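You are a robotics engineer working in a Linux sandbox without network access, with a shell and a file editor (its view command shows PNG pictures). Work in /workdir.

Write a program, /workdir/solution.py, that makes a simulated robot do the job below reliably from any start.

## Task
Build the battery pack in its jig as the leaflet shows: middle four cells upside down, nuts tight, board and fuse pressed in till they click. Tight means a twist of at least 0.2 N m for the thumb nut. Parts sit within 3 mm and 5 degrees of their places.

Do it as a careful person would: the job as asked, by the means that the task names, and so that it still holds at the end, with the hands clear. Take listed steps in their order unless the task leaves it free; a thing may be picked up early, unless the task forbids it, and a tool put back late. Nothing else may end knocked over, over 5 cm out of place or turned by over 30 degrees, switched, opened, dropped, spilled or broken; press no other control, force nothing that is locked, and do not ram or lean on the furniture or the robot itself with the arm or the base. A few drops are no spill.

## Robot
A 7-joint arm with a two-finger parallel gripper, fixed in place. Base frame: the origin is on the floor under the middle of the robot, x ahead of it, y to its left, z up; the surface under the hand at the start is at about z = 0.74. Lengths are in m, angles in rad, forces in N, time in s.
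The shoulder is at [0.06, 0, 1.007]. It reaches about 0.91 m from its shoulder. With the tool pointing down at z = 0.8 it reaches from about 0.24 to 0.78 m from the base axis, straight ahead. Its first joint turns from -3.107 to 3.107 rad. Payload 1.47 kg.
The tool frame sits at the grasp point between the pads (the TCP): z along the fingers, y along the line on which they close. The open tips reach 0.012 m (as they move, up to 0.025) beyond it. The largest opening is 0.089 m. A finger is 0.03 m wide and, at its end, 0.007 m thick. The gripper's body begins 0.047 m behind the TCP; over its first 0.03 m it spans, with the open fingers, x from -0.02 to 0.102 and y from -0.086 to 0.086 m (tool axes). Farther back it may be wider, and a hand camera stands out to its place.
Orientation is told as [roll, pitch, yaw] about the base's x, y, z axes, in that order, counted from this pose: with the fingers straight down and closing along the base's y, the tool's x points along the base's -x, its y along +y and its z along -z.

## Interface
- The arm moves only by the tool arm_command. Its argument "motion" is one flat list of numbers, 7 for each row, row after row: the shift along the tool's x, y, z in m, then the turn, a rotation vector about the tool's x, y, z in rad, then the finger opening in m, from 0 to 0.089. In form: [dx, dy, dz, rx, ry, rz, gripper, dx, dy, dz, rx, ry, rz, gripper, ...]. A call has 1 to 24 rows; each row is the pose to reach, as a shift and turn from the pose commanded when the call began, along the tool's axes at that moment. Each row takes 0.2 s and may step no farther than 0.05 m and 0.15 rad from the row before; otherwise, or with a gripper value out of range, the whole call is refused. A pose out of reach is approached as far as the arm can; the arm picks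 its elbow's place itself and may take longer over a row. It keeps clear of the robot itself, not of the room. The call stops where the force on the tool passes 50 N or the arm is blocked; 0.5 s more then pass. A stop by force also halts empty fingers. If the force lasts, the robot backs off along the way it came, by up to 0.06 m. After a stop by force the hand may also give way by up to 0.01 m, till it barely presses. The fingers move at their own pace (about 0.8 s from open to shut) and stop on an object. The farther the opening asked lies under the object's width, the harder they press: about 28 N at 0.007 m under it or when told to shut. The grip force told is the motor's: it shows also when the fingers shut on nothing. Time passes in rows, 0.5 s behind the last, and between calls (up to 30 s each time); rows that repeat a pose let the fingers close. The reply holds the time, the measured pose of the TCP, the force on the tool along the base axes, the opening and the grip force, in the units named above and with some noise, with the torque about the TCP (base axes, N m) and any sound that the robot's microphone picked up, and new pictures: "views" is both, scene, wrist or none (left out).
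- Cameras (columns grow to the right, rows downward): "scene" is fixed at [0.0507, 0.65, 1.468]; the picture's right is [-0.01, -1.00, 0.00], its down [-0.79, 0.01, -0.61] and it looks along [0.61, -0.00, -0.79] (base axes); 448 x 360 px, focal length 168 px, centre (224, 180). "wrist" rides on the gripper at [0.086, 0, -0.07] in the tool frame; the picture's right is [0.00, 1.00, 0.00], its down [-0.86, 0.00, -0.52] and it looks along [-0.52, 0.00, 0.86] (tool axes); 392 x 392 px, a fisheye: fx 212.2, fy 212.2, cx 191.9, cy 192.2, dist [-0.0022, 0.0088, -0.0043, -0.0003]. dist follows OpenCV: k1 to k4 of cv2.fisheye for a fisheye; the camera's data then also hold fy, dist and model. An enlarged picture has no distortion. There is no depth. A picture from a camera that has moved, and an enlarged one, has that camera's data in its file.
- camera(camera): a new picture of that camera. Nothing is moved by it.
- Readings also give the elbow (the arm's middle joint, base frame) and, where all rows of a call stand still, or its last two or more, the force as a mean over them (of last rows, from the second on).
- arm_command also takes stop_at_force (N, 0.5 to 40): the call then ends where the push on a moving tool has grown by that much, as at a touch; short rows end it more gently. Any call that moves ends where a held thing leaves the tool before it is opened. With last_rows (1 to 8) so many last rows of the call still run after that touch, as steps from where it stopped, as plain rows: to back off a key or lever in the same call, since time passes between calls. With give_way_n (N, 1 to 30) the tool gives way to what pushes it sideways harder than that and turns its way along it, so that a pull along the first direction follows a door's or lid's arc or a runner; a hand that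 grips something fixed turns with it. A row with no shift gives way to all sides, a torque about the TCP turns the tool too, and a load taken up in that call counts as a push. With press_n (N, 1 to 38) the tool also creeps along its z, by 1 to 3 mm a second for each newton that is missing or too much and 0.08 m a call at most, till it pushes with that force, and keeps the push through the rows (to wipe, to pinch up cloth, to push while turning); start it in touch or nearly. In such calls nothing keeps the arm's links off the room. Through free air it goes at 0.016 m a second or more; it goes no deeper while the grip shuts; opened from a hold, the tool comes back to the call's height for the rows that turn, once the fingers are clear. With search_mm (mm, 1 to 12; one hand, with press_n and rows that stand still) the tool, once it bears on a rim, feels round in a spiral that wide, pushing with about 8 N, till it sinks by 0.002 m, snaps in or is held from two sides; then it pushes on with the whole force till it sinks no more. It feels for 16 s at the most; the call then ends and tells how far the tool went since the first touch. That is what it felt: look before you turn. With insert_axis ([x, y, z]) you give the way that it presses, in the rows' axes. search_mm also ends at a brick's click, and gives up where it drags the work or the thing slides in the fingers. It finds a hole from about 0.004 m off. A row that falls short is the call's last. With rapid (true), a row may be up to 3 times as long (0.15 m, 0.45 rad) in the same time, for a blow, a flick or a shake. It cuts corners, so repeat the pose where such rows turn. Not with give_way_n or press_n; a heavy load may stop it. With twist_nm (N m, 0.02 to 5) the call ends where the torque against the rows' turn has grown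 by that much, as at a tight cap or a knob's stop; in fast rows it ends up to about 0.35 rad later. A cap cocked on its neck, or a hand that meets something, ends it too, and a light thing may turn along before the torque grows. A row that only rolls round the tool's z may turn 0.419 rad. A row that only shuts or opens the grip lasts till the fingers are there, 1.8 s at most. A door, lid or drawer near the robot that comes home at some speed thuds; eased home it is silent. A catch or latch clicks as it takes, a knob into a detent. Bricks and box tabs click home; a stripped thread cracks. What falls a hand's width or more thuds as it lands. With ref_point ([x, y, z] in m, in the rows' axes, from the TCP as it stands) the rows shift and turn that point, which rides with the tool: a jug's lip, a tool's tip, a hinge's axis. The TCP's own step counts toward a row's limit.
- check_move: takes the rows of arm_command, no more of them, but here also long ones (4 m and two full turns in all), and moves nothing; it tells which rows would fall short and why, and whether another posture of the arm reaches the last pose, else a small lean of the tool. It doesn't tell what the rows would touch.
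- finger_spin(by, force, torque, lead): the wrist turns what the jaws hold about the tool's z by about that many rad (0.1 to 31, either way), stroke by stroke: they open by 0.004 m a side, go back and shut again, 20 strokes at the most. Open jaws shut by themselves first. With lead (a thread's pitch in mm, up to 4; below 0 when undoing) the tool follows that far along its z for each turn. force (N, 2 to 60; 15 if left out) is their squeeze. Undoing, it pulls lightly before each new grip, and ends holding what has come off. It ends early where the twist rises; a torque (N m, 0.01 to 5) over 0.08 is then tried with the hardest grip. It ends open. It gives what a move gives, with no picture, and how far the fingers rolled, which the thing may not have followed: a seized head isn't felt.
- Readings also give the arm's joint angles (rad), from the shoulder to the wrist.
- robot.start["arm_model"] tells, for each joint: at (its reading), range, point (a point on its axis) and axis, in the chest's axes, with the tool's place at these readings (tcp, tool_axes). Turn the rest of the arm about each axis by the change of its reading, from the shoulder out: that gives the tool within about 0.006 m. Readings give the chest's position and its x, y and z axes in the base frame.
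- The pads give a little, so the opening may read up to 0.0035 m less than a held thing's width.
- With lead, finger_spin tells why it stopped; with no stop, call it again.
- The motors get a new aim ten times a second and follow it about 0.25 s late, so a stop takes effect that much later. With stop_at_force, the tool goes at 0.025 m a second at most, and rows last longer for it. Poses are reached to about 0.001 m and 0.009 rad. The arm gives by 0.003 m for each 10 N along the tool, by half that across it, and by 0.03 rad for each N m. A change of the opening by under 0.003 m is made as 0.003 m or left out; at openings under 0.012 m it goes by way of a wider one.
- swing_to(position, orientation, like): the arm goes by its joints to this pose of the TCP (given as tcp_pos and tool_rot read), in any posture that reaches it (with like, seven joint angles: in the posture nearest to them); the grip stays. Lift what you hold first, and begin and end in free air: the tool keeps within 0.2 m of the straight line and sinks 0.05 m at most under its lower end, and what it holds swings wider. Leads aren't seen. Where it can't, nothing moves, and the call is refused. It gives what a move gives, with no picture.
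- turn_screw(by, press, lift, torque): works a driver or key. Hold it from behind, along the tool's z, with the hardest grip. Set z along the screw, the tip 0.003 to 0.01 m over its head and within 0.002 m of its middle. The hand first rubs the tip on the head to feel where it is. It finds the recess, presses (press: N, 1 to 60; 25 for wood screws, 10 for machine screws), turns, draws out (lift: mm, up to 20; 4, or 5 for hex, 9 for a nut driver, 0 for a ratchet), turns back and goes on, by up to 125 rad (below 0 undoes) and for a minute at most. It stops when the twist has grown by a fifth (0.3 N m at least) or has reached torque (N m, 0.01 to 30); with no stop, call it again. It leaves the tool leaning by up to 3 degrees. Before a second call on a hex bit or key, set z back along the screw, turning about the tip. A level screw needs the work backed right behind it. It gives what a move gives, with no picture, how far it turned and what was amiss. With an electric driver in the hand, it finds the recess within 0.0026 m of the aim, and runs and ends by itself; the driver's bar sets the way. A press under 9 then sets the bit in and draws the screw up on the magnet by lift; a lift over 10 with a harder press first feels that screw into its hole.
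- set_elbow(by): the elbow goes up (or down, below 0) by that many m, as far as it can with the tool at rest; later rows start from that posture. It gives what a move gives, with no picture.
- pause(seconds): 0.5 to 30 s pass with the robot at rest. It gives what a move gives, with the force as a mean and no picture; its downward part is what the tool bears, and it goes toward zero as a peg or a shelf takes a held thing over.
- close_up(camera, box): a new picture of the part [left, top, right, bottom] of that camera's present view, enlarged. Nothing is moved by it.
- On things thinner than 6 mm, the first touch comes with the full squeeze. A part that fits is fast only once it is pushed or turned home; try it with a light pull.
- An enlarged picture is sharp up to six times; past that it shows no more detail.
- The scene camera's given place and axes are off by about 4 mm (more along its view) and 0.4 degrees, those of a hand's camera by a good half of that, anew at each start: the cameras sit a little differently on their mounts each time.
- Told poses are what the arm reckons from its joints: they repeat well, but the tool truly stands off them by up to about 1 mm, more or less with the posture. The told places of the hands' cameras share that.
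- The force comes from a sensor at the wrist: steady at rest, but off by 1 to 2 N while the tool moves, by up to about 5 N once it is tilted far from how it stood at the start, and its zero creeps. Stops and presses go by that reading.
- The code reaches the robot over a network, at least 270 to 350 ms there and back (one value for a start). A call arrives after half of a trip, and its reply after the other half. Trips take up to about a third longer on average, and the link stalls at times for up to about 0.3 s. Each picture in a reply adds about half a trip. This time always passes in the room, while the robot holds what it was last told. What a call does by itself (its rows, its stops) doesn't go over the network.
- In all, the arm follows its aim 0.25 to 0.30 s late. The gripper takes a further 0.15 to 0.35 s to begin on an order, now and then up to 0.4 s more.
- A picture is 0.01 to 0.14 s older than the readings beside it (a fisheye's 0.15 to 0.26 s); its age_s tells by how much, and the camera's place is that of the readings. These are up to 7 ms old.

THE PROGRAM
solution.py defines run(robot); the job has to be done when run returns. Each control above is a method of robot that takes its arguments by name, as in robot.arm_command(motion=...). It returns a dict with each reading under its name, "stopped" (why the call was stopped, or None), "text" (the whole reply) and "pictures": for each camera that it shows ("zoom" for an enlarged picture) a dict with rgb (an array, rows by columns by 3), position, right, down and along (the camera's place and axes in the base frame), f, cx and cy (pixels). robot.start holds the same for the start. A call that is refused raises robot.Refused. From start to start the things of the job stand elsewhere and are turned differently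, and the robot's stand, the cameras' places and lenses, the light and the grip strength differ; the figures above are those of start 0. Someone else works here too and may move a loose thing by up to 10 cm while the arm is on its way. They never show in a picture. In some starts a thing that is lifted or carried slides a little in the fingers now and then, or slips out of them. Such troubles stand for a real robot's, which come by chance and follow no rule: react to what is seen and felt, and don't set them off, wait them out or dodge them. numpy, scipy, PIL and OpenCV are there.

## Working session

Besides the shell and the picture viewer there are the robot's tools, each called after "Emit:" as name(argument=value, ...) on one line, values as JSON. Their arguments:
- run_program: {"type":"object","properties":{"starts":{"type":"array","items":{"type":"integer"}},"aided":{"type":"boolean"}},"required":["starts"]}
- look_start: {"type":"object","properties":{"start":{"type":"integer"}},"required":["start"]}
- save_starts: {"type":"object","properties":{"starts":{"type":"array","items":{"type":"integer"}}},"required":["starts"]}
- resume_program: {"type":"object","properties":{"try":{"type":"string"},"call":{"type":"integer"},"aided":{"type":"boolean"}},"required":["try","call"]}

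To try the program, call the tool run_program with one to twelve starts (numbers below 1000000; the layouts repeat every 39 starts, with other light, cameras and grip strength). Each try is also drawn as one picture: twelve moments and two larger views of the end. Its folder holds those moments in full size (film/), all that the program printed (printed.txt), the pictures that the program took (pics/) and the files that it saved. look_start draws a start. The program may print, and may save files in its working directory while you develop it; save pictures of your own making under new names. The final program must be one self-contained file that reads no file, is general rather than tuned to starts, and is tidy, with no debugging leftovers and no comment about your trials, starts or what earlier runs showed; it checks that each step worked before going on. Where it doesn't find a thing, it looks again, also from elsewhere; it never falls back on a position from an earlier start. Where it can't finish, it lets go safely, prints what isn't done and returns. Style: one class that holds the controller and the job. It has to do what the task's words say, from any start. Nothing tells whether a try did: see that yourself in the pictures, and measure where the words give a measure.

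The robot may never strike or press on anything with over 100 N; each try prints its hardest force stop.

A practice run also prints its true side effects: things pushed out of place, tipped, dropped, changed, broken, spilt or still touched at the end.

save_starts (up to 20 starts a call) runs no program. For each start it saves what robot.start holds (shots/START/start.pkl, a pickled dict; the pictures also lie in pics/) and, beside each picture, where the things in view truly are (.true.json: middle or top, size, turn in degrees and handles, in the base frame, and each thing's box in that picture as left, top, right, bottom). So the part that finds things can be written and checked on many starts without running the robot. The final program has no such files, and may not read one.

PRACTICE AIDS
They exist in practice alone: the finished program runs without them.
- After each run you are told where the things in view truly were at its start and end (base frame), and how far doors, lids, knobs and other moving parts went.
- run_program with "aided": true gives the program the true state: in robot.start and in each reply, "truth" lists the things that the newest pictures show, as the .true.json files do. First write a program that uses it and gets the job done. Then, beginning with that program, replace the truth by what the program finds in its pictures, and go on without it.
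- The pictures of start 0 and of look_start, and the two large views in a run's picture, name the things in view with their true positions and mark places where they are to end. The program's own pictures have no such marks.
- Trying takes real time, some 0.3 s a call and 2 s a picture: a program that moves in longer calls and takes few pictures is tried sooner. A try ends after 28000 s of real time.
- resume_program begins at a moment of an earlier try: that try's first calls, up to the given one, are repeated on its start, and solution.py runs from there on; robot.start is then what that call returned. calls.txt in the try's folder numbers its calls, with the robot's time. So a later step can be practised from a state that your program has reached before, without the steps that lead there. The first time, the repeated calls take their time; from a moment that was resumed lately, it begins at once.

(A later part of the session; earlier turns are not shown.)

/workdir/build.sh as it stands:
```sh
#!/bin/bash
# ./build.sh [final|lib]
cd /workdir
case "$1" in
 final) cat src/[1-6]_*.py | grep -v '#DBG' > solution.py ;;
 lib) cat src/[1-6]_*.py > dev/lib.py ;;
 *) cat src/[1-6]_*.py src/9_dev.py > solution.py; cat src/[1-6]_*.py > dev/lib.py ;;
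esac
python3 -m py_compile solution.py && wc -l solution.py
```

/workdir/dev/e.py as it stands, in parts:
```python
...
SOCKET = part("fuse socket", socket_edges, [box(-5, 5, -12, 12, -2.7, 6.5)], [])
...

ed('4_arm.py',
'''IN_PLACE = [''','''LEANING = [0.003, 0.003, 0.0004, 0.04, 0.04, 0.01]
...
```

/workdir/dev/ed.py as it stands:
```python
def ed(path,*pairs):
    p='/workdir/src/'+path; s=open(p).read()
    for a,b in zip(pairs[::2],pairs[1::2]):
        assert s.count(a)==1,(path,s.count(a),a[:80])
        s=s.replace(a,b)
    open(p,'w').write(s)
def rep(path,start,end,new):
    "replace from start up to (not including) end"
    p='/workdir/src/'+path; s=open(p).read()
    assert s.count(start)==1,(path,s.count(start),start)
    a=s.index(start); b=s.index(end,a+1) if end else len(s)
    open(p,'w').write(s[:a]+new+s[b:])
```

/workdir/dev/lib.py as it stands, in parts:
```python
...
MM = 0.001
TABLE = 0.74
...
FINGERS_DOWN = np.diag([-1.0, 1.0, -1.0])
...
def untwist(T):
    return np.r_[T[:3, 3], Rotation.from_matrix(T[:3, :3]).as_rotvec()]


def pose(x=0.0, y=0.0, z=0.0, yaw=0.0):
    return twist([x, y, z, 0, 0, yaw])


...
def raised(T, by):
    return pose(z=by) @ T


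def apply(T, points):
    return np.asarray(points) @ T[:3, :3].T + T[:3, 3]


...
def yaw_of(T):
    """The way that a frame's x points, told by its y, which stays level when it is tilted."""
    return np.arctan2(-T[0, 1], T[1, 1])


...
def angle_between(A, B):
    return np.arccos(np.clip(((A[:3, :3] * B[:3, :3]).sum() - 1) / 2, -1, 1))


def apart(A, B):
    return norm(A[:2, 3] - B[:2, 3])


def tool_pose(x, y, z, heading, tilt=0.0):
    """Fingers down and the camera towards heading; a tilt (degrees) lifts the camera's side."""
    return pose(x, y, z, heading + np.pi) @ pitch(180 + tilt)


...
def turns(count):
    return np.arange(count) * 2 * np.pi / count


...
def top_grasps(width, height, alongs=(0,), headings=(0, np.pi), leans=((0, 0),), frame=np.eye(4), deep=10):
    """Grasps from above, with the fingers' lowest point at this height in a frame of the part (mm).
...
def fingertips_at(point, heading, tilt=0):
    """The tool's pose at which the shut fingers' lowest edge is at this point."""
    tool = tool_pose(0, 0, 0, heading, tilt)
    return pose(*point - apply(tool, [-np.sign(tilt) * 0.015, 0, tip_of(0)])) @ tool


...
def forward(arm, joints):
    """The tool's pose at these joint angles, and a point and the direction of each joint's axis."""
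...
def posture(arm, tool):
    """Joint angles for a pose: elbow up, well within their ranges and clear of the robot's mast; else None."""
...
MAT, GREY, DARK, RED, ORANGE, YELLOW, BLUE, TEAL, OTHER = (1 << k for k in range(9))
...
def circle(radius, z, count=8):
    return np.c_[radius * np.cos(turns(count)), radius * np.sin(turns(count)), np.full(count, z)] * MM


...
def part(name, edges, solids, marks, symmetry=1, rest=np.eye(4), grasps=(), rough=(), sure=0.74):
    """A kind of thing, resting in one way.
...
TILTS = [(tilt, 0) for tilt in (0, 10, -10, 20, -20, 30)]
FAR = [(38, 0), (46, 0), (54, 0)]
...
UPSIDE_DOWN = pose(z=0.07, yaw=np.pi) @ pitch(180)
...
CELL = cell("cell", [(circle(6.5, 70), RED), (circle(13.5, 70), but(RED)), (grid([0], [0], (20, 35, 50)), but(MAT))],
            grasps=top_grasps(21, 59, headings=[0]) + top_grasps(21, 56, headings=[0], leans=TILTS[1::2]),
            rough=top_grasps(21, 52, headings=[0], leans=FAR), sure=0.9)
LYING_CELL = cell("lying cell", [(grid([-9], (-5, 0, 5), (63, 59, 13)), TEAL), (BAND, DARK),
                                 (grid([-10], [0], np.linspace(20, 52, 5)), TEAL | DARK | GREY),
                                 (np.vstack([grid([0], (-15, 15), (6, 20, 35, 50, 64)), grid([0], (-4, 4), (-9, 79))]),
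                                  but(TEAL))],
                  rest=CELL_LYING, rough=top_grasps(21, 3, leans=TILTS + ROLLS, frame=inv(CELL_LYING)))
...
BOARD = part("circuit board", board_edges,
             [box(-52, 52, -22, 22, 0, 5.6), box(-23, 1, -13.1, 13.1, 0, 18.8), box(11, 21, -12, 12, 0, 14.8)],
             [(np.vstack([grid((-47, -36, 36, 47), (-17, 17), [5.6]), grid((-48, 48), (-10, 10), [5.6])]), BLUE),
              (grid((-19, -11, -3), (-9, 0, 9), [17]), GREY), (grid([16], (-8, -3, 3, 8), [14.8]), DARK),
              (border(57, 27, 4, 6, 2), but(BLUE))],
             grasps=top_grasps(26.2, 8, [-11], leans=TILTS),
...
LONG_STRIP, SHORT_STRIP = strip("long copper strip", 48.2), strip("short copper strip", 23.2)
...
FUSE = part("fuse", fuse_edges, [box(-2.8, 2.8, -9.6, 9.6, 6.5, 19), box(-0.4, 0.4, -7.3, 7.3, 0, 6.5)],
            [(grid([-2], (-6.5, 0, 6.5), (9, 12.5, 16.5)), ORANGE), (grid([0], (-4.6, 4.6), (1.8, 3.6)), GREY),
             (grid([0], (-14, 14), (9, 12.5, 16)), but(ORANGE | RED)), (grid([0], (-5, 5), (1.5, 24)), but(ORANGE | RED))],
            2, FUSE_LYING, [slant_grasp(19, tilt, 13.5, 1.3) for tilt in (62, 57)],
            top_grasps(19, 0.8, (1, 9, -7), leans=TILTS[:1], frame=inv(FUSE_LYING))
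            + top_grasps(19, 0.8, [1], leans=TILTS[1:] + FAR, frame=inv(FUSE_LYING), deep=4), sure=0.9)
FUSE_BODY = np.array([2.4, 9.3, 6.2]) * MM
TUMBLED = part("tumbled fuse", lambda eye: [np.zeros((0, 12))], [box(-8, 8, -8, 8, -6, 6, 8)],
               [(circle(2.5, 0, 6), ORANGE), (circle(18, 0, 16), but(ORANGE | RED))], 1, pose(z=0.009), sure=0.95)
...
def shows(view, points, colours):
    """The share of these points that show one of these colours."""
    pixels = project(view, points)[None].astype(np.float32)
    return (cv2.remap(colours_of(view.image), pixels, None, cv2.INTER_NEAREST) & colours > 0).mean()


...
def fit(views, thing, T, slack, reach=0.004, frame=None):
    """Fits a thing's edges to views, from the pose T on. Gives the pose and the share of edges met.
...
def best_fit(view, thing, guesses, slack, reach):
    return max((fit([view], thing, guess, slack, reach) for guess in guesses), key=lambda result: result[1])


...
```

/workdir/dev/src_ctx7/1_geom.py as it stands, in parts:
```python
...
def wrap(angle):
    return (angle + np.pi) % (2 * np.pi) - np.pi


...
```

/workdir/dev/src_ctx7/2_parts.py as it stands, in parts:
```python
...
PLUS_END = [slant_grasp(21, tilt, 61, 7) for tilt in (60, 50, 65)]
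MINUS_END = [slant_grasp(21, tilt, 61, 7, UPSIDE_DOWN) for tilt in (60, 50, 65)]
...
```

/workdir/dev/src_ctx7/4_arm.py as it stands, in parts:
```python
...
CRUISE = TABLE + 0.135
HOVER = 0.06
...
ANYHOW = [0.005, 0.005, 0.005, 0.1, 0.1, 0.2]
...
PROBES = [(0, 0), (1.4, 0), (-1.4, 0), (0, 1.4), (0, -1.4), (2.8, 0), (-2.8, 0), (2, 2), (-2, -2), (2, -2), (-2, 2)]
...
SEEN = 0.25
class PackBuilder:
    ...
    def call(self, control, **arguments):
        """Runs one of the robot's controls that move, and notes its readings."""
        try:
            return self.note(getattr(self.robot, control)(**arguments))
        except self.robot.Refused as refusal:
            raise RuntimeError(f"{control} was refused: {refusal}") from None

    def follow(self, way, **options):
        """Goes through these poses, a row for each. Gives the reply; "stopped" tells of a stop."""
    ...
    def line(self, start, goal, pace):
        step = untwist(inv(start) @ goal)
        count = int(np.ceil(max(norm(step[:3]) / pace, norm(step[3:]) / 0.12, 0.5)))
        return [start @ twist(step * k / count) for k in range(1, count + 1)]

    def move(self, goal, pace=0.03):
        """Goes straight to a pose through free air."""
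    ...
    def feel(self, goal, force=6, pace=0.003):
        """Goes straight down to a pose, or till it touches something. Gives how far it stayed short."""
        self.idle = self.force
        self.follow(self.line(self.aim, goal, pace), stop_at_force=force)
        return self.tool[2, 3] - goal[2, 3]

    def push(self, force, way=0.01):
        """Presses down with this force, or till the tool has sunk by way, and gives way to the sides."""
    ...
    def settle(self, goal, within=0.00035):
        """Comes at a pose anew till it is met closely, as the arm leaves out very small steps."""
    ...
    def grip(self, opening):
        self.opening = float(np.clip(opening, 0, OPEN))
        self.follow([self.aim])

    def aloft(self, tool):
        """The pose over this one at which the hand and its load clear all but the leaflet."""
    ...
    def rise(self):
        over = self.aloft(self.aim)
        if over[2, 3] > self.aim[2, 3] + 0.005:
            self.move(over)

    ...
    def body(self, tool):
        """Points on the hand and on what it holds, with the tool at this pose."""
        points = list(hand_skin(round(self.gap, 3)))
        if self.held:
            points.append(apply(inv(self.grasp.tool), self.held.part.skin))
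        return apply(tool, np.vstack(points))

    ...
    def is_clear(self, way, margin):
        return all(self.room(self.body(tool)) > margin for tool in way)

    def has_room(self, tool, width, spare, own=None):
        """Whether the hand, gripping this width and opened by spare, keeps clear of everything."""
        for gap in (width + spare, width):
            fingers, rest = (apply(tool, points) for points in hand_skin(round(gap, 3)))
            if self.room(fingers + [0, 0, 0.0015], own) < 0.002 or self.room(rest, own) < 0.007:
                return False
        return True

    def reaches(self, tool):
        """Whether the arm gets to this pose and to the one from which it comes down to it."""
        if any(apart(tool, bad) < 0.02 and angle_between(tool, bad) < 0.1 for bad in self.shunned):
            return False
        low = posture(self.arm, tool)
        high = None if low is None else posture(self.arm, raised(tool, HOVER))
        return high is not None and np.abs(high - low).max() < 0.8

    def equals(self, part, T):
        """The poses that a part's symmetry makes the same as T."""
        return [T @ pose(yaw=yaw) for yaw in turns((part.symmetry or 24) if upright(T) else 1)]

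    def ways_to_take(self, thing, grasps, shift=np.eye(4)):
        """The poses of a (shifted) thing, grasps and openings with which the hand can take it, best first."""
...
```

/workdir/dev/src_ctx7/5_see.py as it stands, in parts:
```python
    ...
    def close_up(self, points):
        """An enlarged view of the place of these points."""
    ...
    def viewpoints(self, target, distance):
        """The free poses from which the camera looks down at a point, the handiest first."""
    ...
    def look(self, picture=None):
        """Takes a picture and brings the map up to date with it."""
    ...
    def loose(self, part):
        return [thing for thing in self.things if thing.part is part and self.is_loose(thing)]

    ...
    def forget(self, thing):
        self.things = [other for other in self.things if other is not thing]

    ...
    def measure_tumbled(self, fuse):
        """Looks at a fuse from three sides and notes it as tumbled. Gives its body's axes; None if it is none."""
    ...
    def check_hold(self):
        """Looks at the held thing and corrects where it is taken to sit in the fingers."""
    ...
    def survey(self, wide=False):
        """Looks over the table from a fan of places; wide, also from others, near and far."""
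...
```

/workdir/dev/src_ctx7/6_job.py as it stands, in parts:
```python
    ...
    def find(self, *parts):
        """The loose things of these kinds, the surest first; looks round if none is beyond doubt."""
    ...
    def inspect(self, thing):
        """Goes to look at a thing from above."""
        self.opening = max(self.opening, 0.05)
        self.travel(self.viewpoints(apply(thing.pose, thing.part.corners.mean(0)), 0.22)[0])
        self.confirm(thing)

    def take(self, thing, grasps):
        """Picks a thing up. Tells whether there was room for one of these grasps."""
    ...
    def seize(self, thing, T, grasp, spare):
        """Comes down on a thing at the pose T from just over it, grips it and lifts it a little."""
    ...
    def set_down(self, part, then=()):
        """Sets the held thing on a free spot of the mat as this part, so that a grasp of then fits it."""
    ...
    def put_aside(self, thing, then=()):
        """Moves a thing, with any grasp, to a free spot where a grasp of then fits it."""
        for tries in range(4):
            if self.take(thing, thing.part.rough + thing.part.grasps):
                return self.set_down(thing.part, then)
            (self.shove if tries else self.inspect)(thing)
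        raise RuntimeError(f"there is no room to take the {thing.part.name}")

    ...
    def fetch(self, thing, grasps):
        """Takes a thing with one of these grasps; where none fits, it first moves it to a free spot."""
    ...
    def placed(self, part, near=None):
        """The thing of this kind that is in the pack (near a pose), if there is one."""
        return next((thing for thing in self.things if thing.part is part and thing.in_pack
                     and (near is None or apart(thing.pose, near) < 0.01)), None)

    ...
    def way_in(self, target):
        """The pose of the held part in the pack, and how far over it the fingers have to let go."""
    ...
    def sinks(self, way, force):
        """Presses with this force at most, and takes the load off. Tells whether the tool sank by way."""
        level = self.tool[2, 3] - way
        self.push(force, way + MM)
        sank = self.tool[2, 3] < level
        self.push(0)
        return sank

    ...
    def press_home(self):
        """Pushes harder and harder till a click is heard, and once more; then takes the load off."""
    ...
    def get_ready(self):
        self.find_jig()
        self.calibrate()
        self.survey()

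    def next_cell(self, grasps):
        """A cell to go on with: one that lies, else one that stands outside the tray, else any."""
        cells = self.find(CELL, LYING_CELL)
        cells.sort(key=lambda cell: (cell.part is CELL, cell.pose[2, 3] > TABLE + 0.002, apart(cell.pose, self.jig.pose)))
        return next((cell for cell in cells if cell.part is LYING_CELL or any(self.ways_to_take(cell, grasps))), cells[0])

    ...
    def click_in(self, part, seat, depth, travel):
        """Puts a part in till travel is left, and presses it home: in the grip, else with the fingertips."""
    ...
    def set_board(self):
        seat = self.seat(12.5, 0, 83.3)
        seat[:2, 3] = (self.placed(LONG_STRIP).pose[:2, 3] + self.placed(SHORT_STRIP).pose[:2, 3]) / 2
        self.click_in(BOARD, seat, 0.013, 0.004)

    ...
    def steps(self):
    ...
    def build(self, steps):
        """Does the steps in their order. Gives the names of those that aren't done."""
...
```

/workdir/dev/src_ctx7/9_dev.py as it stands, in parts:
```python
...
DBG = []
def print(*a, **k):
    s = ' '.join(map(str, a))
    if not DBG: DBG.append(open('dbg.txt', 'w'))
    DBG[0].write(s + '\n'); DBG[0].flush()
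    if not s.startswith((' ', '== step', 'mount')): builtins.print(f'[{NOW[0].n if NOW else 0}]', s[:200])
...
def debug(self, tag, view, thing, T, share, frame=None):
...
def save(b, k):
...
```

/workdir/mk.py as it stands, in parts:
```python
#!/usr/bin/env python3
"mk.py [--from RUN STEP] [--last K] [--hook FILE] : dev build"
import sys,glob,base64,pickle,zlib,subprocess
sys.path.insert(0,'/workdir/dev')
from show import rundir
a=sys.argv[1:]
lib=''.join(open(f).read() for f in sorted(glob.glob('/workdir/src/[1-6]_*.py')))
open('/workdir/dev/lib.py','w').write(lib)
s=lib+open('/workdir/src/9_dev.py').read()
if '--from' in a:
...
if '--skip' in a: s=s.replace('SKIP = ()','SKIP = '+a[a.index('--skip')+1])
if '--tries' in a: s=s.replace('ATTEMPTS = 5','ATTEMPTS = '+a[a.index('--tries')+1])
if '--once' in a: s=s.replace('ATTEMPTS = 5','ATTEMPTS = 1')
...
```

```bash
cd /workdir; python3 - <<'P'
s=open('dev/e.py').read()
s=s[:s.index("ed('4_arm.py'")]
s+=r"""
ed('4_arm.py','''IN_PLACE = [''','''LEANING = [0.003, 0.003, 0.0004, 0.04, 0.04, 0.01]
IN_PLACE = [''', 'ATTEMPTS = 5','ATTEMPTS = 7')
rep('4_arm.py','    def settle(self','    def grip(self','''    def settle(self, goal, within=0.00035):
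        \"\"\"Comes down to a pose anew till it is met closely, as the arm leaves out very small steps.

        With a load, it is the load's origin that has to meet its place.
        \"\"\"
        aim, spot = goal, inv(self.grasp.tool)[:3, 3] if self.held else np.zeros(3)
        for attempt in range(8):
            error = apply(goal - self.tool, spot)[:2]
            there = abs(goal[2, 3] - self.tool[2, 3]) < MM and angle_between(goal, self.tool) < 0.007
            if there and norm(error) < within * (1 + attempt / 8):
                return
            aim = pose(*error * (0, 0.8, 0.4)[min(attempt, 2)]) @ aim
            aside = pose(0.002, -0.002, 0.006) @ aim @ pose(yaw=0.02 * (-1) ** attempt)
            self.follow([aside, aside, raised(aim, 0.005), raised(aim, 0.003), raised(aim, 0.0015), aim])

''')
rep('4_arm.py','    def aloft(self','    def rise(self','''    def aloft(self, tool):
        \"\"\"A pose over this one at which the hand and its load clear all but the leaflet, as far as it is in reach.\"\"\"
        lift = max(0.0, CRUISE - self.body(tool)[:, 2].min())
        inward = self.arm.points[0, :2] - tool[:2, 3]
        for share, way in product((1, 0.6, 0.3), (0, 0.01, -0.01, 0.02, -0.02, 0.04, -0.04, 0.07, -0.07)):
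            over = pose(*inward / norm(inward) * way * share, lift * share) @ tool
            if posture(self.arm, over) is not None:
                return over
        return tool

    def swing(self, goal, splits=3):
        \"\"\"Goes to a pose by the joints, by way of further poses if need be. Tells whether it found a way.\"\"\"
        joints = posture(self.arm, goal)
        if joints is None:
            return False
        way = [forward(self.arm, angles)[0] for angles in np.linspace(self.joints, joints, 17)]
        if self.is_clear(way[1:-1], 0.015):
            angles = Rotation.from_matrix(goal[:3, :3] @ FINGERS_DOWN).as_euler("xyz")
            try:
                reply = self.call("swing_to", position=goal[:3, 3].tolist(), orientation=angles.tolist(),
                                  like=joints.tolist())
            except RuntimeError:
                pass
            else:
                self.aim = self.tool if reply["stopped"] else goal
                if reply["stopped"]:
                    self.follow([self.aim])
                    raise RuntimeError(f"a swing was stopped: {reply['stopped']}")
                return True
        middle, shoulder = way[8].copy(), self.arm.points[0, :2]
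        out = (way[0][:2, 3] + goal[:2, 3]) / 2 - shoulder
        middle[:2, 3] = shoulder + out * np.clip(norm(out), 0.42, 0.52) / norm(out)
        middle[2, 3] = max(way[0][2, 3], goal[2, 3]) + 0.02
        return splits > 0 and self.swing(self.aloft(middle), splits - 1) and self.swing(goal, splits - 1)

    def travel(self, goal):
        \"\"\"Goes to a pose: straight where it is near and the way is clear, else up, across and down.\"\"\"
        near = apart(self.aim, goal) < 0.12 and angle_between(self.aim, goal) < 0.3
        if not (near and self.is_clear(self.line(self.aim, goal, 0.01), 0.006)):
            self.rise()
            if not self.swing(self.aloft(goal)):
                self.shunned.append(goal)
                raise RuntimeError("there is no clear way to a pose")
        if norm(untwist(inv(self.aim) @ goal)) > 1e-4:
            self.move(goal)

''')

ed('5_see.py',
'''    def check_hold(self):''','''    def check_hold(self, view=None):''',
'''        view = self.close_up(apply(self.held.pose, self.held.part.corners))
''','''        view = view or self.close_up(apply(self.held.pose, self.held.part.corners))
''',
'''        for turn in (0, -20, 20, 0, -45, 45, -80, 80):
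''','''        for turn, radius in zip((0, -20, 20, 0, -15, 15, -45, 45, -80, 80), [0.44] * 3 + [0.55] * 3 + [0.44] * 4):
''',
'''            self.look_from(tool_pose(*shoulder + 0.44 * np.array([np.cos(azimuth), np.sin(azimuth)]), 1.05, azimuth, 26))
''','''            self.look_from(azimuth, radius, 1.05, 26)
''',
'''            azimuth = np.arctan2(out[1], out[0]) + np.radians(turn)
            tool = tool_pose(*shoulder + radius * np.array([np.cos(azimuth), np.sin(azimuth)]), height, azimuth, tilt)
            self.look_from(tool)

    def look_from(self, tool):
''','''            self.look_from(np.arctan2(out[1], out[0]) + np.radians(turn), radius, height, tilt)

    def look_from(self, azimuth, radius, height, tilt):
        \"\"\"Looks outwards and down from a place that is told from the shoulder, if the hand gets there.\"\"\"
        place = self.arm.points[0, :2] + radius * np.array([np.cos(azimuth), np.sin(azimuth)])
        tool = tool_pose(*place, height, azimuth, tilt)
''',
'''        shoulder = self.arm.points[0, :2]
        out = self.jig.pose[:2, 3] - shoulder
''','''        out = self.jig.pose[:2, 3] - self.arm.points[0, :2]
''')
rep('5_see.py','    def sits(self','    def survey(self','''    def find_socket(self, seat):
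        \"\"\"Measures the held fuse and its socket in one close-up. Gives the fuse's seat as it shows there.\"\"\"
        view = self.close_up(np.vstack([apply(self.held.pose, FUSE.corners), apply(seat, SOCKET.corners)]))
        if not self.check_hold(view):
            raise RuntimeError("the fuse doesn't sit in the fingers as it should")
        view.blockers = [entry for entry in view.blockers if not entry[0] or entry[0] is self.held]
        socket, guesses = SimpleNamespace(part=SOCKET, pose=seat), [raised(seat, way * MM) for way in (0, 0.8, -0.8)]
        T, share = best_fit(view, socket, guesses, [0.0008] * 3 + [0.001, 0.001, 0.003], 0.0012)
        self.debug('socket', view, socket, T, share, seat)  #DBG
        return T if share > 0.6 else seat

    def sits(self, thing, target):
        \"\"\"Measures a thing in the pack in a close-up. Tells whether it is at its place.\"\"\"
        view = self.close_up(apply(target, thing.part.corners))
        T, share = fit([view], thing, target, IN_PLACE, 0.002)
        best = max(share + 0.2, 0.6)
        for guess, slack in ((thing.pose, LEANING), (target, LEANING), (thing.pose, ANYHOW), (target, ANYHOW)):
            if share < 0.55:
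                askew, more = fit([view], thing, guess, slack, 0.004)
                T, share = (askew, more) if more > best else (T, share)
        T = T if share >= 0.55 else target
        self.debug('sits', view, thing, T, share)  #DBG
        thing.pose, thing.score, way, turn = T, share, 0.0027, 4.5
        if thing.part in (CELL, LYING_CELL):
            top, way, turn = T if T[2, 2] > 0 else T @ UPSIDE_DOWN, 0.004, 6
            if (shows(view, apply(top, circle(6.8, 70, 16)), RED) > 0.25) != (T[2, 2] > 0):
                return False
        return (share > SEEN and norm(apply(T - target, thing.part.corners.mean(0))) < way
                and angle_between(T, target) < np.radians(turn))

    def sits_as_seen_from_above(self, thing, target):
        self.travel(self.viewpoints(apply(target, thing.part.corners.mean(0)), 0.22)[0])
        return self.sits(thing, target)

''')

rep('6_job.py','    def lay_flat(self','    def put_aside(self','''    def topple(self, fuse, face):
        \"\"\"Tips a fuse that stands on the mat over its face. Tells whether the fingertips had room for that.\"\"\"
        for side, turn in product((1, -1), turns(4)):
            way = side * face[:2] / norm(face[:2])
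            tool = fingertips_at(np.r_[fuse.pose[:2, 3], TABLE + 0.009], np.arctan2(way[1], way[0]) + turn)
            start, end, beyond = (pose(*way * length) @ tool for length in (-0.026, 0.002, 0.025))
            if self.reaches(start) and all(self.has_room(raised(T, -0.006), 0, 0) for T in (start, tool, beyond)):
                self.grip(0)
                self.travel(raised(start, 0.03))
                self.feel(start, 3)
                self.follow(self.line(self.aim, end, 0.004), stop_at_force=4)
                return True
        return False

    def lay_flat(self, fuse):
        \"\"\"Sees to a fuse that doesn't lie flat on the mat: topples it, or else carries it to a free spot.\"\"\"
        axes = self.measure_tumbled(fuse)
        if axes is None:
            return
        if not (abs(axes[0, 2]) < 0.2 and fuse.pose[2, 3] < TABLE + 0.012 and self.topple(fuse, axes[0])):
            heights = np.arange(-4, np.abs(axes[:, 2]) @ FUSE_BODY / MM - 1)
            grasps = (grasp for height, aside in product(heights, (0, 0.002, -0.002))
                      for axis, width in zip(axes, (5, 19)) if abs(axis[2]) < 0.65
                      for grasp in top_grasps(width, height, (0, 4, -4), leans=TILTS + FAR[:1], deep=4,
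                                              frame=pose(yaw=np.arctan2(-axis[0], axis[1])) @ pose(y=aside)))
            way = next(self.ways_to_take(fuse, grasps), None)
            if way is None:
                raise RuntimeError("there is no room to take the fuse")
            self.retake(fuse, way)
            self.set_down(TUMBLED)
        self.forget(fuse)
        self.opening = 0.05
        self.move(raised(self.aim, HOVER))
        self.look()

''')
ed('6_job.py','''    def let_go(self, spare=0.01):''','''    def retake(self, thing, way):
        \"\"\"Picks up a thing that has just been measured.\"\"\"
        self.travel(raised(way[0] @ way[1].tool, HOVER))
        self.seize(thing, *way)
        self.rise()

    def let_go(self, spare=0.01):''')
rep('6_job.py','    def sinks(self','    def press_home(self','''    def bears(self, way, force):
        \"\"\"Presses with this force at most, and takes the load off. Tells whether the tool sank by less than way.\"\"\"
        level = self.tool[2, 3] - way
        self.push(force, way + MM)
        borne = self.tool[2, 3] > level
        self.push(0)
        return borne

    def hold_over(self, target, height):
        \"\"\"Brings the held part to this height over a pose, as it is seen to sit in the fingers.\"\"\"
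        for looks in range(3):
            hover = raised(target @ self.grasp.tool, height)
            if looks and norm(hover[:3, 3] - self.aim[:3, 3]) < 0.003 and angle_between(hover, self.aim) < 0.03:
                break
            self.travel(hover)
            if not self.check_hold():
                raise RuntimeError(f"the {self.held.part.name} doesn't sit in the fingers as it should")

    def insert(self, target, depth, within=0.00035):
        \"\"\"Lowers the held part to a pose, where it could be stopped at depth over it by a rim.

        Where it is stopped, it is tried a little to each side. Gives the pose that the part is to have.
        \"\"\"
        name, (target, drop) = self.held.part.name, self.way_in(target)
        self.hold_over(target, depth + 0.008)
        goal, slack = raised(target @ self.grasp.tool, drop), min(0.003, max(depth / 2, 0.002))
        self.settle(raised(goal, depth + 0.006 - drop), within)
        goal = raised(self.aim, goal[2, 3] - self.aim[2, 3])
        for x, y in PROBES:
            tried = pose(*self.jig.pose[:3, :3] @ [x * MM, y * MM, 0]) @ goal
            if x or y:
                over = raised(tried, self.tool[2, 3] - goal[2, 3] + 0.005)
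                self.follow([raised(self.aim, 0.005), over])
            short = self.feel(tried, 5, 0.003 if depth > 0.01 else 0.0015)
            print('   insert', name, 'drop', drop, 'probe', x, y, 'short', round(short, 4))  #DBG
            if short < slack or not self.bears(short - slack, 8):
                return target
        self.move(raised(goal, depth + 0.01), 0.008)
        raise RuntimeError(f"the {name} doesn't go in")

    def plug(self, seat):
        \"\"\"Sets the held fuse's blades into the socket, lined up with it by sight. Gives its seat there.\"\"\"
        seat = self.way_in(seat)[0]
        self.hold_over(seat, 0.0145)
        for aside in (0, 0, 0.8, -0.8, 0, 1.6, -1.6):
            seen = self.find_socket(seat)
            goal = seen @ pose(aside * MM) @ self.grasp.tool
            self.settle(raised(goal, 0.0085), 0.0003)
            print('   plug', aside, 'settled', (apply(inv(seen), self.held.pose[:3, 3]) / MM).round(2))  #DBG
            short = self.feel(raised(self.aim, -0.0045), 3, 0.0015)
            print('   plug', aside, 'felt', (apply(inv(seen), self.held.pose[:3, 3]) / MM).round(2), self.force - self.idle)  #DBG
            if short < 0.0005 or not self.bears(short - 0.0005, 9):
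                return seat
            print('   plug', aside, 'borne', (apply(inv(seen), self.held.pose[:3, 3]) / MM).round(2))  #DBG
            self.follow([raised(self.aim, 0.004)])
            self.move(raised(seat @ self.grasp.tool, 0.0145))
        raise RuntimeError("the fuse doesn't go in")

    def leave(self, target):
        \"\"\"Lets go of a part in the pack. Tells whether it then sits at its place.\"\"\"
        thing = self.let_go(0.006)
        thing.in_pack, self.opening = True, max(self.opening, 0.05)
        self.move(raised(self.aim, 0.04))
        return self.sits(thing, target)

    def put_in(self, target, depth, within=0.00035):
        \"\"\"Puts the held part at its place; where it comes to lie askew, it takes it and tries again.\"\"\"
        thing = self.held
        for _ in range(3):
            seat = self.insert(target, depth, within)
            if self.leave(seat) or self.sits_as_seen_from_above(thing, seat):
                return
            if thing.score < SEEN:
                self.forget(thing)
                break
            way = next(self.ways_to_take(thing, [self.grasp] + thing.part.grasps), None)
            if way is None:
                break
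            self.retake(thing, way)
        raise RuntimeError(f"the {thing.part.name} doesn't sit at its place")

''')
rep('6_job.py','    def press_home(self','    # ------------------------------------------------------------ the steps','''    def press_home(self, forces=(12, 23, 34, 45)):
        \"\"\"Pushes harder and harder till a click is heard, and once more; then takes the load off.\"\"\"
        for force in forces:
            home = self.clicked
            self.push(force)
            print('   push', force, self.tool[:3, 3], self.force, self.clicked)  #DBG
            if home:
                break
        self.push(0)

    def click_home(self, thing, seat):
        \"\"\"Presses a part in the pack home with the fingertips, if it hasn't clicked yet, and checks that it sits.\"\"\"
        seat = min(self.equals(thing.part, seat), key=lambda T: angle_between(T, thing.pose))
        if not self.clicked:
            top = max((middle + [0, 0, half[2]] for middle, half, _ in thing.part.solids), key=lambda point: point[2])
            tools = [fingertips_at(apply(seat, top), yaw_of(seat) + turn) for turn in turns(4)]
            tool = next((tool for tool in tools if self.reaches(tool)), tools[0])
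            self.grip(0)
            self.travel(raised(tool, 0.02))
            short = self.feel(raised(tool, -0.004), 3, 0.002)
            print('   fingertips', round(short - 0.004, 4))  #DBG
            there = 0.002 < short < 0.010
            if there:
                self.press_home()
            self.move(raised(self.aim, 0.03))
            self.grip(0.05)
            self.move(raised(self.aim, 0.03))
            if not there:
                thing.in_pack = False
                raise RuntimeError(f"the {thing.part.name} hasn't stayed in its place")
        if not (self.clicked and (self.sits(thing, seat) or self.sits_as_seen_from_above(thing, seat))):
            raise RuntimeError(f"the {thing.part.name} hasn't clicked home")

''')
rep('6_job.py','    def click_in(self','    def steps(self','''    def set_board(self):
        seat = self.seat(12.5, 0, 83.3)
        seat[:2, 3] = (self.placed(LONG_STRIP).pose[:2, 3] + self.placed(SHORT_STRIP).pose[:2, 3]) / 2
        if not self.placed(BOARD):
            self.fetch(self.find(BOARD)[0], BOARD.grasps)
            self.clicked = False
            seat = raised(self.insert(raised(seat, 0.004), 0.009), -0.004)
            self.press_home()
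            self.leave(seat)
        self.click_home(self.placed(BOARD), seat)

    def flat_fuse(self):
        \"\"\"The fuse, once it lies flat on the mat.\"\"\"
        for _ in range(6):
            fuse = self.find(FUSE, TUMBLED)[0]
            if fuse.part is FUSE and not fuse.doubts and fuse.pose[2, 3] < TABLE + 0.006:
                return fuse
            self.lay_flat(fuse)
        raise RuntimeError("the fuse doesn't come to lie flat")

    def set_fuse(self):
        seat = self.seat(16, 0, 91.6, BOARD)
        if not self.placed(FUSE):
            self.fetch(self.flat_fuse(), FUSE.grasps)
            self.clicked = False
            seat = self.plug(seat)
            self.press_home([12])
            self.leave(seat)
        self.click_home(self.placed(FUSE), seat)

''')
ed('6_job.py','''                try:
                    if attempt:
''','''                if attempt % 4 == 0:
                    self.shunned.clear()
                try:
                    if attempt:
''')
"""
open('dev/e.py','w').write(s)
P
cd dev; python3 e.py; cd ..; sed -i "s/ATTEMPTS = 5'/ATTEMPTS = 7'/g" mk.py; ./build.sh lib; python3 -m pyflakes dev/lib.py 2>/dev/null | head; python3 -c "
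import sys,time; sys.path.insert(0,'dev'); t=time.time(); import lib; print(time.time()-t)"
```

```text
1945 solution.py
0.6405918598175049
```

```bash
cd /workdir; cat > dev/e.py <<'P'
from ed import *
ed('5_see.py','''        for guess, slack in ((thing.pose, LEANING), (target, LEANING), (thing.pose, ANYHOW), (target, ANYHOW)):
            if share < 0.55:
                askew, more = fit([view], thing, guess, slack, 0.004)
''','''        for slack, reach in ((LEANING, 0.004), (ANYHOW, 0.006)):
            if share < 0.55:
                askew, more = fit([view], thing, target, slack, reach)
''')
ed('6_job.py','''        thing.in_pack, self.opening = True, max(self.opening, 0.05)
''','''        thing.pose, thing.in_pack, self.opening = target, True, max(self.opening, 0.05)
''','''                thing.in_pack = False
                raise RuntimeError(f"the {thing.part.name} hasn't stayed''','''                self.forget(thing)
                raise RuntimeError(f"the {thing.part.name} hasn't stayed''')
P
cd dev; python3 e.py; cd ..; cat > dev/h6.py <<'P'
def hook(b):
    b.get_ready(); save(b, 1)
    def do(name, f): b.build([(name, f)])
    def cross():
        f = b.flat_fuse(); G = FUSE.rough
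        assert b.take(f, [g for g in G if abs(g.tool[2, 1]) > 0.9]); print('  crosswise gap', b.gap)
        b.set_down(FUSE, FUSE.grasps); b.inspect(f)
    do('cross', cross)
    def cellends():
        c = b.next_cell(PLUS_END)
        if c.part is CELL: b.fetch(c, PLUS_END); b.set_down(LYING_CELL, MINUS_END)
        assert b.take(c, [g for g in LYING_CELL.rough if g.width > 0.05][2:]); print('  ends gap', b.gap)
        b.set_down(LYING_CELL, MINUS_END); b.inspect(c)
    if b.jig.pose[0, 3] < 0.42: do('cell ends', cellends)
    all_places = b.places_for
    def places(part, then):
        for T in all_places(part, then):
            s = T @ pose(0.016, 0, 0.0083)
            if part is not BOARD or abs(wrap(yaw_of(T) - yaw_of(b.jig.pose))) < 0.6 and any(b.reaches(E @ FUSE.grasps[0].tool) and b.has_room(raised(E @ FUSE.grasps[0].tool, 0.002), 0.019, 0.02) and (E @ FUSE.grasps[0].tool)[:3, 0] @ T[:3, 0] > 0 for E in b.equals(FUSE, s)): yield T
    def boardout():
        board = b.find(BOARD)[0]
        b.fetch(board, BOARD.grasps)
        b.places_for = places
        b.set_down(BOARD); del b.places_for
        b.rise(); b.inspect(board)
    do('board', boardout)
    board = b.loose(BOARD)[0]
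    def fuse():
        seat = board.pose @ pose(0.016, 0, 0.0083)
        f = b.flat_fuse(); b.fetch(f, FUSE.grasps)
        seat = max(b.equals(FUSE, seat), key=lambda E: (E @ b.grasp.tool)[:3, 0] @ board.pose[:3, 0])
        b.way_in = lambda T: (T, 0)
        b.clicked = False
        for k in range(5):
            seat = b.plug(seat)
            if b.clicked or k == 4: break
            b.move(raised(b.aim, 0.008), 0.002)
        z = lambda: (apply(inv(seat), b.held.pose[:3, 3]) / MM).round(2)
        for force in (4, 8, 12): b.push(force); print('  F', z(), (b.force - b.idle).round(1), b.clicked)
        b.push(0); print('  F', z(), (b.force - b.idle).round(1), b.clicked)
        print('  left', b.leave(seat), b.robot.n)
        b.click_home(f, seat); print('done', b.robot.n)
    do('fuse', fuse)
P
./mk.py --hook dev/h6.py --tries 3
```

```text
ok 2023
```

Emit:
run_program(starts=[0,2,3,6,9,12], aided=true)

```text
start 0: the program crashed; ended at 51 s after 26 calls; force stops 0; side effects: none; picture: runs/021_start0/film.png
truly, at the start (base frame, m): round cell middle [0.093, 0.596, 0.779], turned -106.0 degrees; round cell middle [0.127, 0.572, 0.779], turned -59.0 degrees; round cell middle [0.162, 0.547, 0.779], turned -12.0 degrees; round cell middle [0.196, 0.522, 0.779], turned -105.0 degrees; round cell middle [0.118, 0.63, 0.779], turned -58.0 degrees; round cell middle [0.152, 0.606, 0.779], turned -11.0 degrees; round cell middle [0.186, 0.581, 0.779], turned -104.0 degrees; round cell middle [0.22, 0.556, 0.779], turned -57.0 degrees; round cell middle [0.143, 0.664, 0.779], turned -10.0 degrees; round cell middle [0.177, 0.64, 0.779], turned -103.0 degrees; round cell middle [0.211, 0.615, 0.779], turned -56.0 degrees; round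 cell middle [0.245, 0.59, 0.779], turned -9.0 degrees; upper cell holder middle [0.539, 0.018, 0.747], turned 132.0 degrees; long copper strip middle [0.378, 0.516, 0.75], turned 134.0 degrees; short copper strip middle [0.393, 0.2, 0.75], turned -179.0 degrees; clamp lid middle [0.566, 0.155, 0.76], turned -38.0 degrees
truly, at the end (base frame, m): round cell middle [0.093, 0.596, 0.779], turned -106.0 degrees; round cell middle [0.127, 0.572, 0.779], turned -59.0 degrees; round cell middle [0.162, 0.547, 0.779], turned -12.0 degrees; round cell middle [0.196, 0.522, 0.779], turned -105.0 degrees; round cell middle [0.118, 0.63, 0.779], turned -58.0 degrees; round cell middle [0.152, 0.606, 0.779], turned -11.0 degrees; round cell middle [0.186, 0.581, 0.779], turned -104.0 degrees; round cell middle [0.22, 0.556, 0.779], turned -57.0 degrees; round cell middle [0.143, 0.664, 0.779], turned -10.0 degrees; round cell middle [0.177, 0.64, 0.779], turned -103.0 degrees; round cell middle [0.211, 0.615, 0.779], turned -56.0 degrees; round cell middle [0.245, 0.59, 0.779], turned -9.0 degrees; upper cell holder middle [0.539, 0.018, 0.747], turned 132.0 degrees; long copper strip middle [0.378, 0.516, 0.75], turned 134.0 degrees; short copper strip middle [0.393, 0.2, 0.75], turned -179.0 degrees; clamp lid middle [0.566, 0.155, 0.76], turned -38.0 degrees
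Traceback (most recent call last):
  File "solution.py", line 1963, in run
    return HOOK(b)
  File "solution.py", line 1986, in hook
    do('cross', cross)
    ~~^^^^^^^^^^^^^^^^
  File "solution.py", line 1981, in do
    def do(name, f): b.build([(name, f)])
                     ~~~~~~~^^^^^^^^^^^^^
  File "solution.py", line 1835, in build
    step(*arguments)
    ~~~~^^^^^^^^^^^^
  File "solution.py", line 1984, in cross
    assert b.take(f, [g for g in G if abs(g.tool[2, 1]) > 0.9]); print('  crosswise gap', b.gap)
           ~~~~~~^^^^^^^^^^^^^^^^^^^^^^^^^^^^^^^^^^^^^^^^^^^^^^
AssertionError

start 2: the program crashed; ended at 48 s after 26 calls; force stops 0; side effects: none; picture: runs/021_start2/film.png
truly, at the start (base frame, m): round cell middle [0.099, 0.587, 0.779], turned -116.0 degrees; round cell middle [0.128, 0.557, 0.779], turned -69.0 degrees; round cell middle [0.157, 0.526, 0.779], turned -22.0 degrees; round cell middle [0.186, 0.496, 0.779], turned -115.0 degrees; round cell middle [0.13, 0.616, 0.779], turned -68.0 degrees; round cell middle [0.159, 0.586, 0.779], turned -21.0 degrees; round cell middle [0.188, 0.555, 0.779], turned -114.0 degrees; round cell middle [0.217, 0.525, 0.779], turned -67.0 degrees; round cell middle [0.219, 0.734, 0.775], turned -152.0 degrees; round cell middle [0.189, 0.615, 0.779], turned -113.0 degrees; round cell middle [0.218, 0.584, 0.779], turned -66.0 degrees; round cell middle [0.247, 0.554, 0.779], turned -19.0 degrees; upper cell holder middle [0.482, 0.062, 0.747], turned -30.0 degrees; long copper strip middle [0.256, 0.298, 0.75], turned 121.0 degrees; short copper strip middle [0.395, 0.484, 0.75], turned 51.0 degrees; clamp lid middle [0.53, 0.177, 0.76], turned -45.0 degrees
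truly, at the end (base frame, m): round cell middle [0.099, 0.587, 0.779], turned -116.0 degrees; round cell middle [0.128, 0.557, 0.779], turned -69.0 degrees; round cell middle [0.157, 0.526, 0.779], turned -22.0 degrees; round cell middle [0.186, 0.496, 0.779], turned -115.0 degrees; round cell middle [0.13, 0.616, 0.779], turned -68.0 degrees; round cell middle [0.159, 0.586, 0.779], turned -21.0 degrees; round cell middle [0.188, 0.555, 0.779], turned -114.0 degrees; round cell middle [0.217, 0.525, 0.779], turned -67.0 degrees; round cell middle [0.219, 0.734, 0.775], turned -152.0 degrees; round cell middle [0.189, 0.615, 0.779], turned -113.0 degrees; round cell middle [0.218, 0.584, 0.779], turned -66.0 degrees; round cell middle [0.247, 0.554, 0.779], turned -19.0 degrees; upper cell holder middle [0.482, 0.062, 0.747], turned -30.0 degrees; long copper strip middle [0.256, 0.298, 0.75], turned 121.0 degrees; short copper strip middle [0.395, 0.484, 0.75], turned 51.0 degrees; clamp lid middle [0.53, 0.177, 0.76], turned -45.0 degrees
Traceback (most recent call last):
  File "solution.py", line 1963, in run
    return HOOK(b)
  File "solution.py", line 1986, in hook
    do('cross', cross)
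    ~~^^^^^^^^^^^^^^^^
  File "solution.py", line 1981, in do
    def do(name, f): b.build([(name, f)])
                     ~~~~~~~^^^^^^^^^^^^^
  File "solution.py", line 1835, in build
    step(*arguments)
    ~~~~^^^^^^^^^^^^
  File "solution.py", line 1984, in cross
    assert b.take(f, [g for g in G if abs(g.tool[2, 1]) > 0.9]); print('  crosswise gap', b.gap)
           ~~~~~~^^^^^^^^^^^^^^^^^^^^^^^^^^^^^^^^^^^^^^^^^^^^^^
AssertionError

start 3: the program crashed; ended at 47 s after 26 calls; force stops 0; side effects: none; picture: runs/021_start3/film.png
truly, at the start (base frame, m): round cell middle [0.16, 0.615, 0.779], turned -133.0 degrees; round cell middle [0.179, 0.577, 0.779], turned -86.0 degrees; round cell middle [0.199, 0.54, 0.779], turned -39.0 degrees; round cell middle [0.218, 0.502, 0.779], turned -132.0 degrees; round cell middle [0.198, 0.634, 0.779], turned -85.0 degrees; round cell middle [0.217, 0.596, 0.779], turned -38.0 degrees; round cell middle [0.236, 0.559, 0.779], turned -131.0 degrees; round cell middle [0.255, 0.522, 0.779], turned -84.0 degrees; round cell middle [0.235, 0.653, 0.779], turned -37.0 degrees; round cell middle [0.254, 0.616, 0.779], turned -130.0 degrees; round cell middle [0.273, 0.578, 0.779], turned -83.0 degrees; round cell middle [0.362, 0.525, 0.775], turned 51.0 degrees; upper cell holder middle [0.577, 0.045, 0.747], turned -58.0 degrees; long copper strip middle [0.317, 0.363, 0.75], turned -52.0 degrees; short copper strip middle [0.638, 0.287, 0.75], turned -106.0 degrees; clamp lid middle [0.618, 0.171, 0.76], turned -53.0 degrees
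truly, at the end (base frame, m): round cell middle [0.16, 0.615, 0.779], turned -133.0 degrees; round cell middle [0.179, 0.577, 0.779], turned -86.0 degrees; round cell middle [0.199, 0.54, 0.779], turned -39.0 degrees; round cell middle [0.218, 0.502, 0.779], turned -132.0 degrees; round cell middle [0.198, 0.634, 0.779], turned -85.0 degrees; round cell middle [0.217, 0.596, 0.779], turned -38.0 degrees; round cell middle [0.236, 0.559, 0.779], turned -131.0 degrees; round cell middle [0.255, 0.522, 0.779], turned -84.0 degrees; round cell middle [0.235, 0.653, 0.779], turned -37.0 degrees; round cell middle [0.254, 0.616, 0.779], turned -130.0 degrees; round cell middle [0.273, 0.578, 0.779], turned -83.0 degrees; round cell middle [0.362, 0.525, 0.775], turned 51.0 degrees; upper cell holder middle [0.577, 0.045, 0.747], turned -58.0 degrees; long copper strip middle [0.317, 0.363, 0.75], turned -52.0 degrees; short copper strip middle [0.638, 0.287, 0.75], turned -106.0 degrees; clamp lid middle [0.618, 0.171, 0.76], turned -53.0 degrees
Traceback (most recent call last):
  File "solution.py", line 1963, in run
    return HOOK(b)
  File "solution.py", line 1986, in hook
    do('cross', cross)
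    ~~^^^^^^^^^^^^^^^^
  File "solution.py", line 1981, in do
    def do(name, f): b.build([(name, f)])
                     ~~~~~~~^^^^^^^^^^^^^
  File "solution.py", line 1835, in build
    step(*arguments)
    ~~~~^^^^^^^^^^^^
  File "solution.py", line 1984, in cross
    assert b.take(f, [g for g in G if abs(g.tool[2, 1]) > 0.9]); print('  crosswise gap', b.gap)
           ~~~~~~^^^^^^^^^^^^^^^^^^^^^^^^^^^^^^^^^^^^^^^^^^^^^^
AssertionError

start 6: the program crashed; ended at 129 s after 71 calls; force stops 0; side effects: none; picture: runs/021_start6/film.png
truly, at the start (base frame, m): round cell middle [0.119, 0.524, 0.779], turned -106.0 degrees; round cell middle [0.153, 0.499, 0.779], turned -59.0 degrees; round cell middle [0.187, 0.475, 0.779], turned -12.0 degrees; round cell middle [0.299, 0.297, 0.775], turned -50.0 degrees; round cell middle [0.144, 0.558, 0.779], turned -58.0 degrees; round cell middle [0.178, 0.533, 0.779], turned -11.0 degrees; round cell middle [0.212, 0.509, 0.779], turned -104.0 degrees; round cell middle [0.246, 0.484, 0.779], turned -57.0 degrees; round cell middle [0.169, 0.592, 0.779], turned -10.0 degrees; round cell middle [0.203, 0.567, 0.779], turned -103.0 degrees; round cell middle [0.237, 0.543, 0.779], turned -56.0 degrees; round cell middle [0.336, 0.476, 0.775], turned -104.0 degrees; upper cell holder middle [0.602, -0.046, 0.747], turned -49.0 degrees; long copper strip middle [0.507, 0.379, 0.75], turned 130.0 degrees; short copper strip middle [0.381, 0.169, 0.75], turned -12.0 degrees; clamp lid middle [0.588, 0.116, 0.76], turned -57.0 degrees
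truly, at the end (base frame, m): round cell middle [0.119, 0.524, 0.779], turned -106.0 degrees; round cell middle [0.153, 0.499, 0.779], turned -59.0 degrees; round cell middle [0.187, 0.475, 0.779], turned -12.0 degrees; round cell middle [0.299, 0.297, 0.775], turned -50.0 degrees; round cell middle [0.144, 0.558, 0.779], turned -58.0 degrees; round cell middle [0.178, 0.533, 0.779], turned -11.0 degrees; round cell middle [0.212, 0.509, 0.779], turned -104.0 degrees; round cell middle [0.246, 0.484, 0.779], turned -57.0 degrees; round cell middle [0.169, 0.592, 0.779], turned -10.0 degrees; round cell middle [0.203, 0.567, 0.779], turned -103.0 degrees; round cell middle [0.237, 0.543, 0.779], turned -56.0 degrees; round cell middle [0.336, 0.476, 0.775], turned -104.0 degrees; upper cell holder middle [0.602, -0.046, 0.747], turned -49.0 degrees; long copper strip middle [0.507, 0.379, 0.75], turned 130.0 degrees; short copper strip middle [0.381, 0.169, 0.75], turned -12.0 degrees; clamp lid middle [0.588, 0.116, 0.76], turned -57.0 degrees
Traceback (most recent call last):
  File "solution.py", line 1963, in run
    return HOOK(b)
  File "solution.py", line 1986, in hook
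    do('cross', cross)
    ~~^^^^^^^^^^^^^^^^
  File "solution.py", line 1981, in do
    def do(name, f): b.build([(name, f)])
                     ~~~~~~~^^^^^^^^^^^^^
  File "solution.py", line 1835, in build
    step(*arguments)
    ~~~~^^^^^^^^^^^^
  File "solution.py", line 1984, in cross
    assert b.take(f, [g for g in G if abs(g.tool[2, 1]) > 0.9]); print('  crosswise gap', b.gap)
           ~~~~~~^^^^^^^^^^^^^^^^^^^^^^^^^^^^^^^^^^^^^^^^^^^^^^
AssertionError

start 9: the program crashed; ended at 52 s after 28 calls; force stops 0; side effects: none; picture: runs/021_start9/film.png
truly, at the start (base frame, m): round cell middle [0.106, 0.547, 0.779], turned -105.0 degrees; round cell middle [0.141, 0.523, 0.779], turned -58.0 degrees; round cell middle [0.175, 0.499, 0.779], turned -11.0 degrees; round cell middle [0.209, 0.475, 0.779], turned -104.0 degrees; round cell middle [0.13, 0.582, 0.779], turned -57.0 degrees; round cell middle [0.165, 0.558, 0.779], turned -10.0 degrees; round cell middle [0.199, 0.534, 0.779], turned -103.0 degrees; round cell middle [0.244, 0.388, 0.775], turned 128.0 degrees; round cell middle [0.396, 0.698, 0.775], turned 174.0 degrees; round cell middle [0.189, 0.592, 0.779], turned -102.0 degrees; round cell middle [0.223, 0.568, 0.779], turned -55.0 degrees; round cell middle [0.258, 0.544, 0.779], turned -8.0 degrees; upper cell holder middle [0.5, 0.07, 0.747], turned -62.0 degrees; long copper strip middle [0.37, 0.261, 0.75], turned -32.0 degrees; short copper strip middle [0.526, 0.393, 0.75], turned -113.0 degrees; clamp lid middle [0.636, 0.091, 0.76], turned -50.0 degrees
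truly, at the end (base frame, m): round cell middle [0.106, 0.547, 0.779], turned -105.0 degrees; round cell middle [0.141, 0.523, 0.779], turned -58.0 degrees; round cell middle [0.175, 0.499, 0.779], turned -11.0 degrees; round cell middle [0.209, 0.475, 0.779], turned -104.0 degrees; round cell middle [0.13, 0.582, 0.779], turned -57.0 degrees; round cell middle [0.165, 0.558, 0.779], turned -10.0 degrees; round cell middle [0.199, 0.534, 0.779], turned -103.0 degrees; round cell middle [0.244, 0.388, 0.775], turned 128.0 degrees; round cell middle [0.396, 0.698, 0.775], turned 174.0 degrees; round cell middle [0.189, 0.592, 0.779], turned -102.0 degrees; round cell middle [0.223, 0.568, 0.779], turned -55.0 degrees; round cell middle [0.258, 0.544, 0.779], turned -8.0 degrees; upper cell holder middle [0.5, 0.07, 0.747], turned -62.0 degrees; long copper strip middle [0.37, 0.261, 0.75], turned -32.0 degrees; short copper strip middle [0.526, 0.393, 0.75], turned -113.0 degrees; clamp lid middle [0.636, 0.091, 0.76], turned -50.0 degrees
Traceback (most recent call last):
  File "solution.py", line 1963, in run
    return HOOK(b)
  File "solution.py", line 1986, in hook
    do('cross', cross)
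    ~~^^^^^^^^^^^^^^^^
  File "solution.py", line 1981, in do
    def do(name, f): b.build([(name, f)])
                     ~~~~~~~^^^^^^^^^^^^^
  File "solution.py", line 1835, in build
    step(*arguments)
    ~~~~^^^^^^^^^^^^
  File "solution.py", line 1984, in cross
    assert b.take(f, [g for g in G if abs(g.tool[2, 1]) > 0.9]); print('  crosswise gap', b.gap)
           ~~~~~~^^^^^^^^^^^^^^^^^^^^^^^^^^^^^^^^^^^^^^^^^^^^^^
AssertionError

start 12: the program ran to its end; ended at 685 s after 424 calls; force stops 2, the hardest at 50 N; side effects: none; picture: runs/021_start12/film.png
truly, at the start (base frame, m): round cell middle [0.186, 0.641, 0.779], turned -132.0 degrees; round cell middle [0.206, 0.604, 0.779], turned -85.0 degrees; round cell middle [0.226, 0.567, 0.779], turned -38.0 degrees; round cell middle [0.246, 0.53, 0.779], turned -131.0 degrees; round cell middle [0.223, 0.661, 0.779], turned -84.0 degrees; round cell middle [0.243, 0.624, 0.779], turned -37.0 degrees; round cell middle [0.263, 0.587, 0.779], turned -130.0 degrees; round cell middle [0.282, 0.55, 0.779], turned -83.0 degrees; round cell middle [0.26, 0.68, 0.779], turned -36.0 degrees; round cell middle [0.28, 0.644, 0.779], turned -129.0 degrees; round cell middle [0.299, 0.607, 0.779], turned -82.0 degrees; round cell middle [0.319, 0.57, 0.779], turned -35.0 degrees; upper cell holder middle [0.612, -0.006, 0.747], turned 143.0 degrees; long copper strip middle [0.37, 0.309, 0.75], turned -10.0 degrees; short copper strip middle [0.501, 0.465, 0.75], turned 114.0 degrees; clamp lid middle [0.596, 0.141, 0.76], turned -43.0 degrees
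truly, at the end (base frame, m): round cell middle [0.186, 0.641, 0.779], turned -132.0 degrees; round cell middle [0.206, 0.604, 0.779], turned -85.0 degrees; round cell middle [0.226, 0.567, 0.779], turned -38.0 degrees; round cell middle [0.246, 0.53, 0.779], turned -131.0 degrees; round cell middle [0.223, 0.661, 0.779], turned -84.0 degrees; round cell middle [0.243, 0.624, 0.779], turned -37.0 degrees; round cell middle [0.263, 0.587, 0.779], turned -130.0 degrees; round cell middle [0.282, 0.55, 0.779], turned -83.0 degrees; round cell middle [0.26, 0.68, 0.779], turned -36.0 degrees; round cell middle [0.28, 0.644, 0.779], turned -129.0 degrees; round cell middle [0.299, 0.607, 0.779], turned -82.0 degrees; round cell middle [0.319, 0.57, 0.779], turned -35.0 degrees; upper cell holder middle [0.612, -0.006, 0.747], turned 143.0 degrees; long copper strip middle [0.37, 0.309, 0.75], turned -10.0 degrees; short copper strip middle [0.501, 0.465, 0.75], turned 114.0 degrees; clamp lid middle [0.596, 0.141, 0.76], turned -43.0 degrees
[39] cross: the fingers didn't close on the fuse
[57] cross: the fingers didn't close on the fuse
[74] cross: the fingers didn't close on the fuse
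[402] fuse: the fuse hasn't clicked home
[414] fuse: there is no room to take the fuse
[420] fuse: there is no room to take the fuse
```

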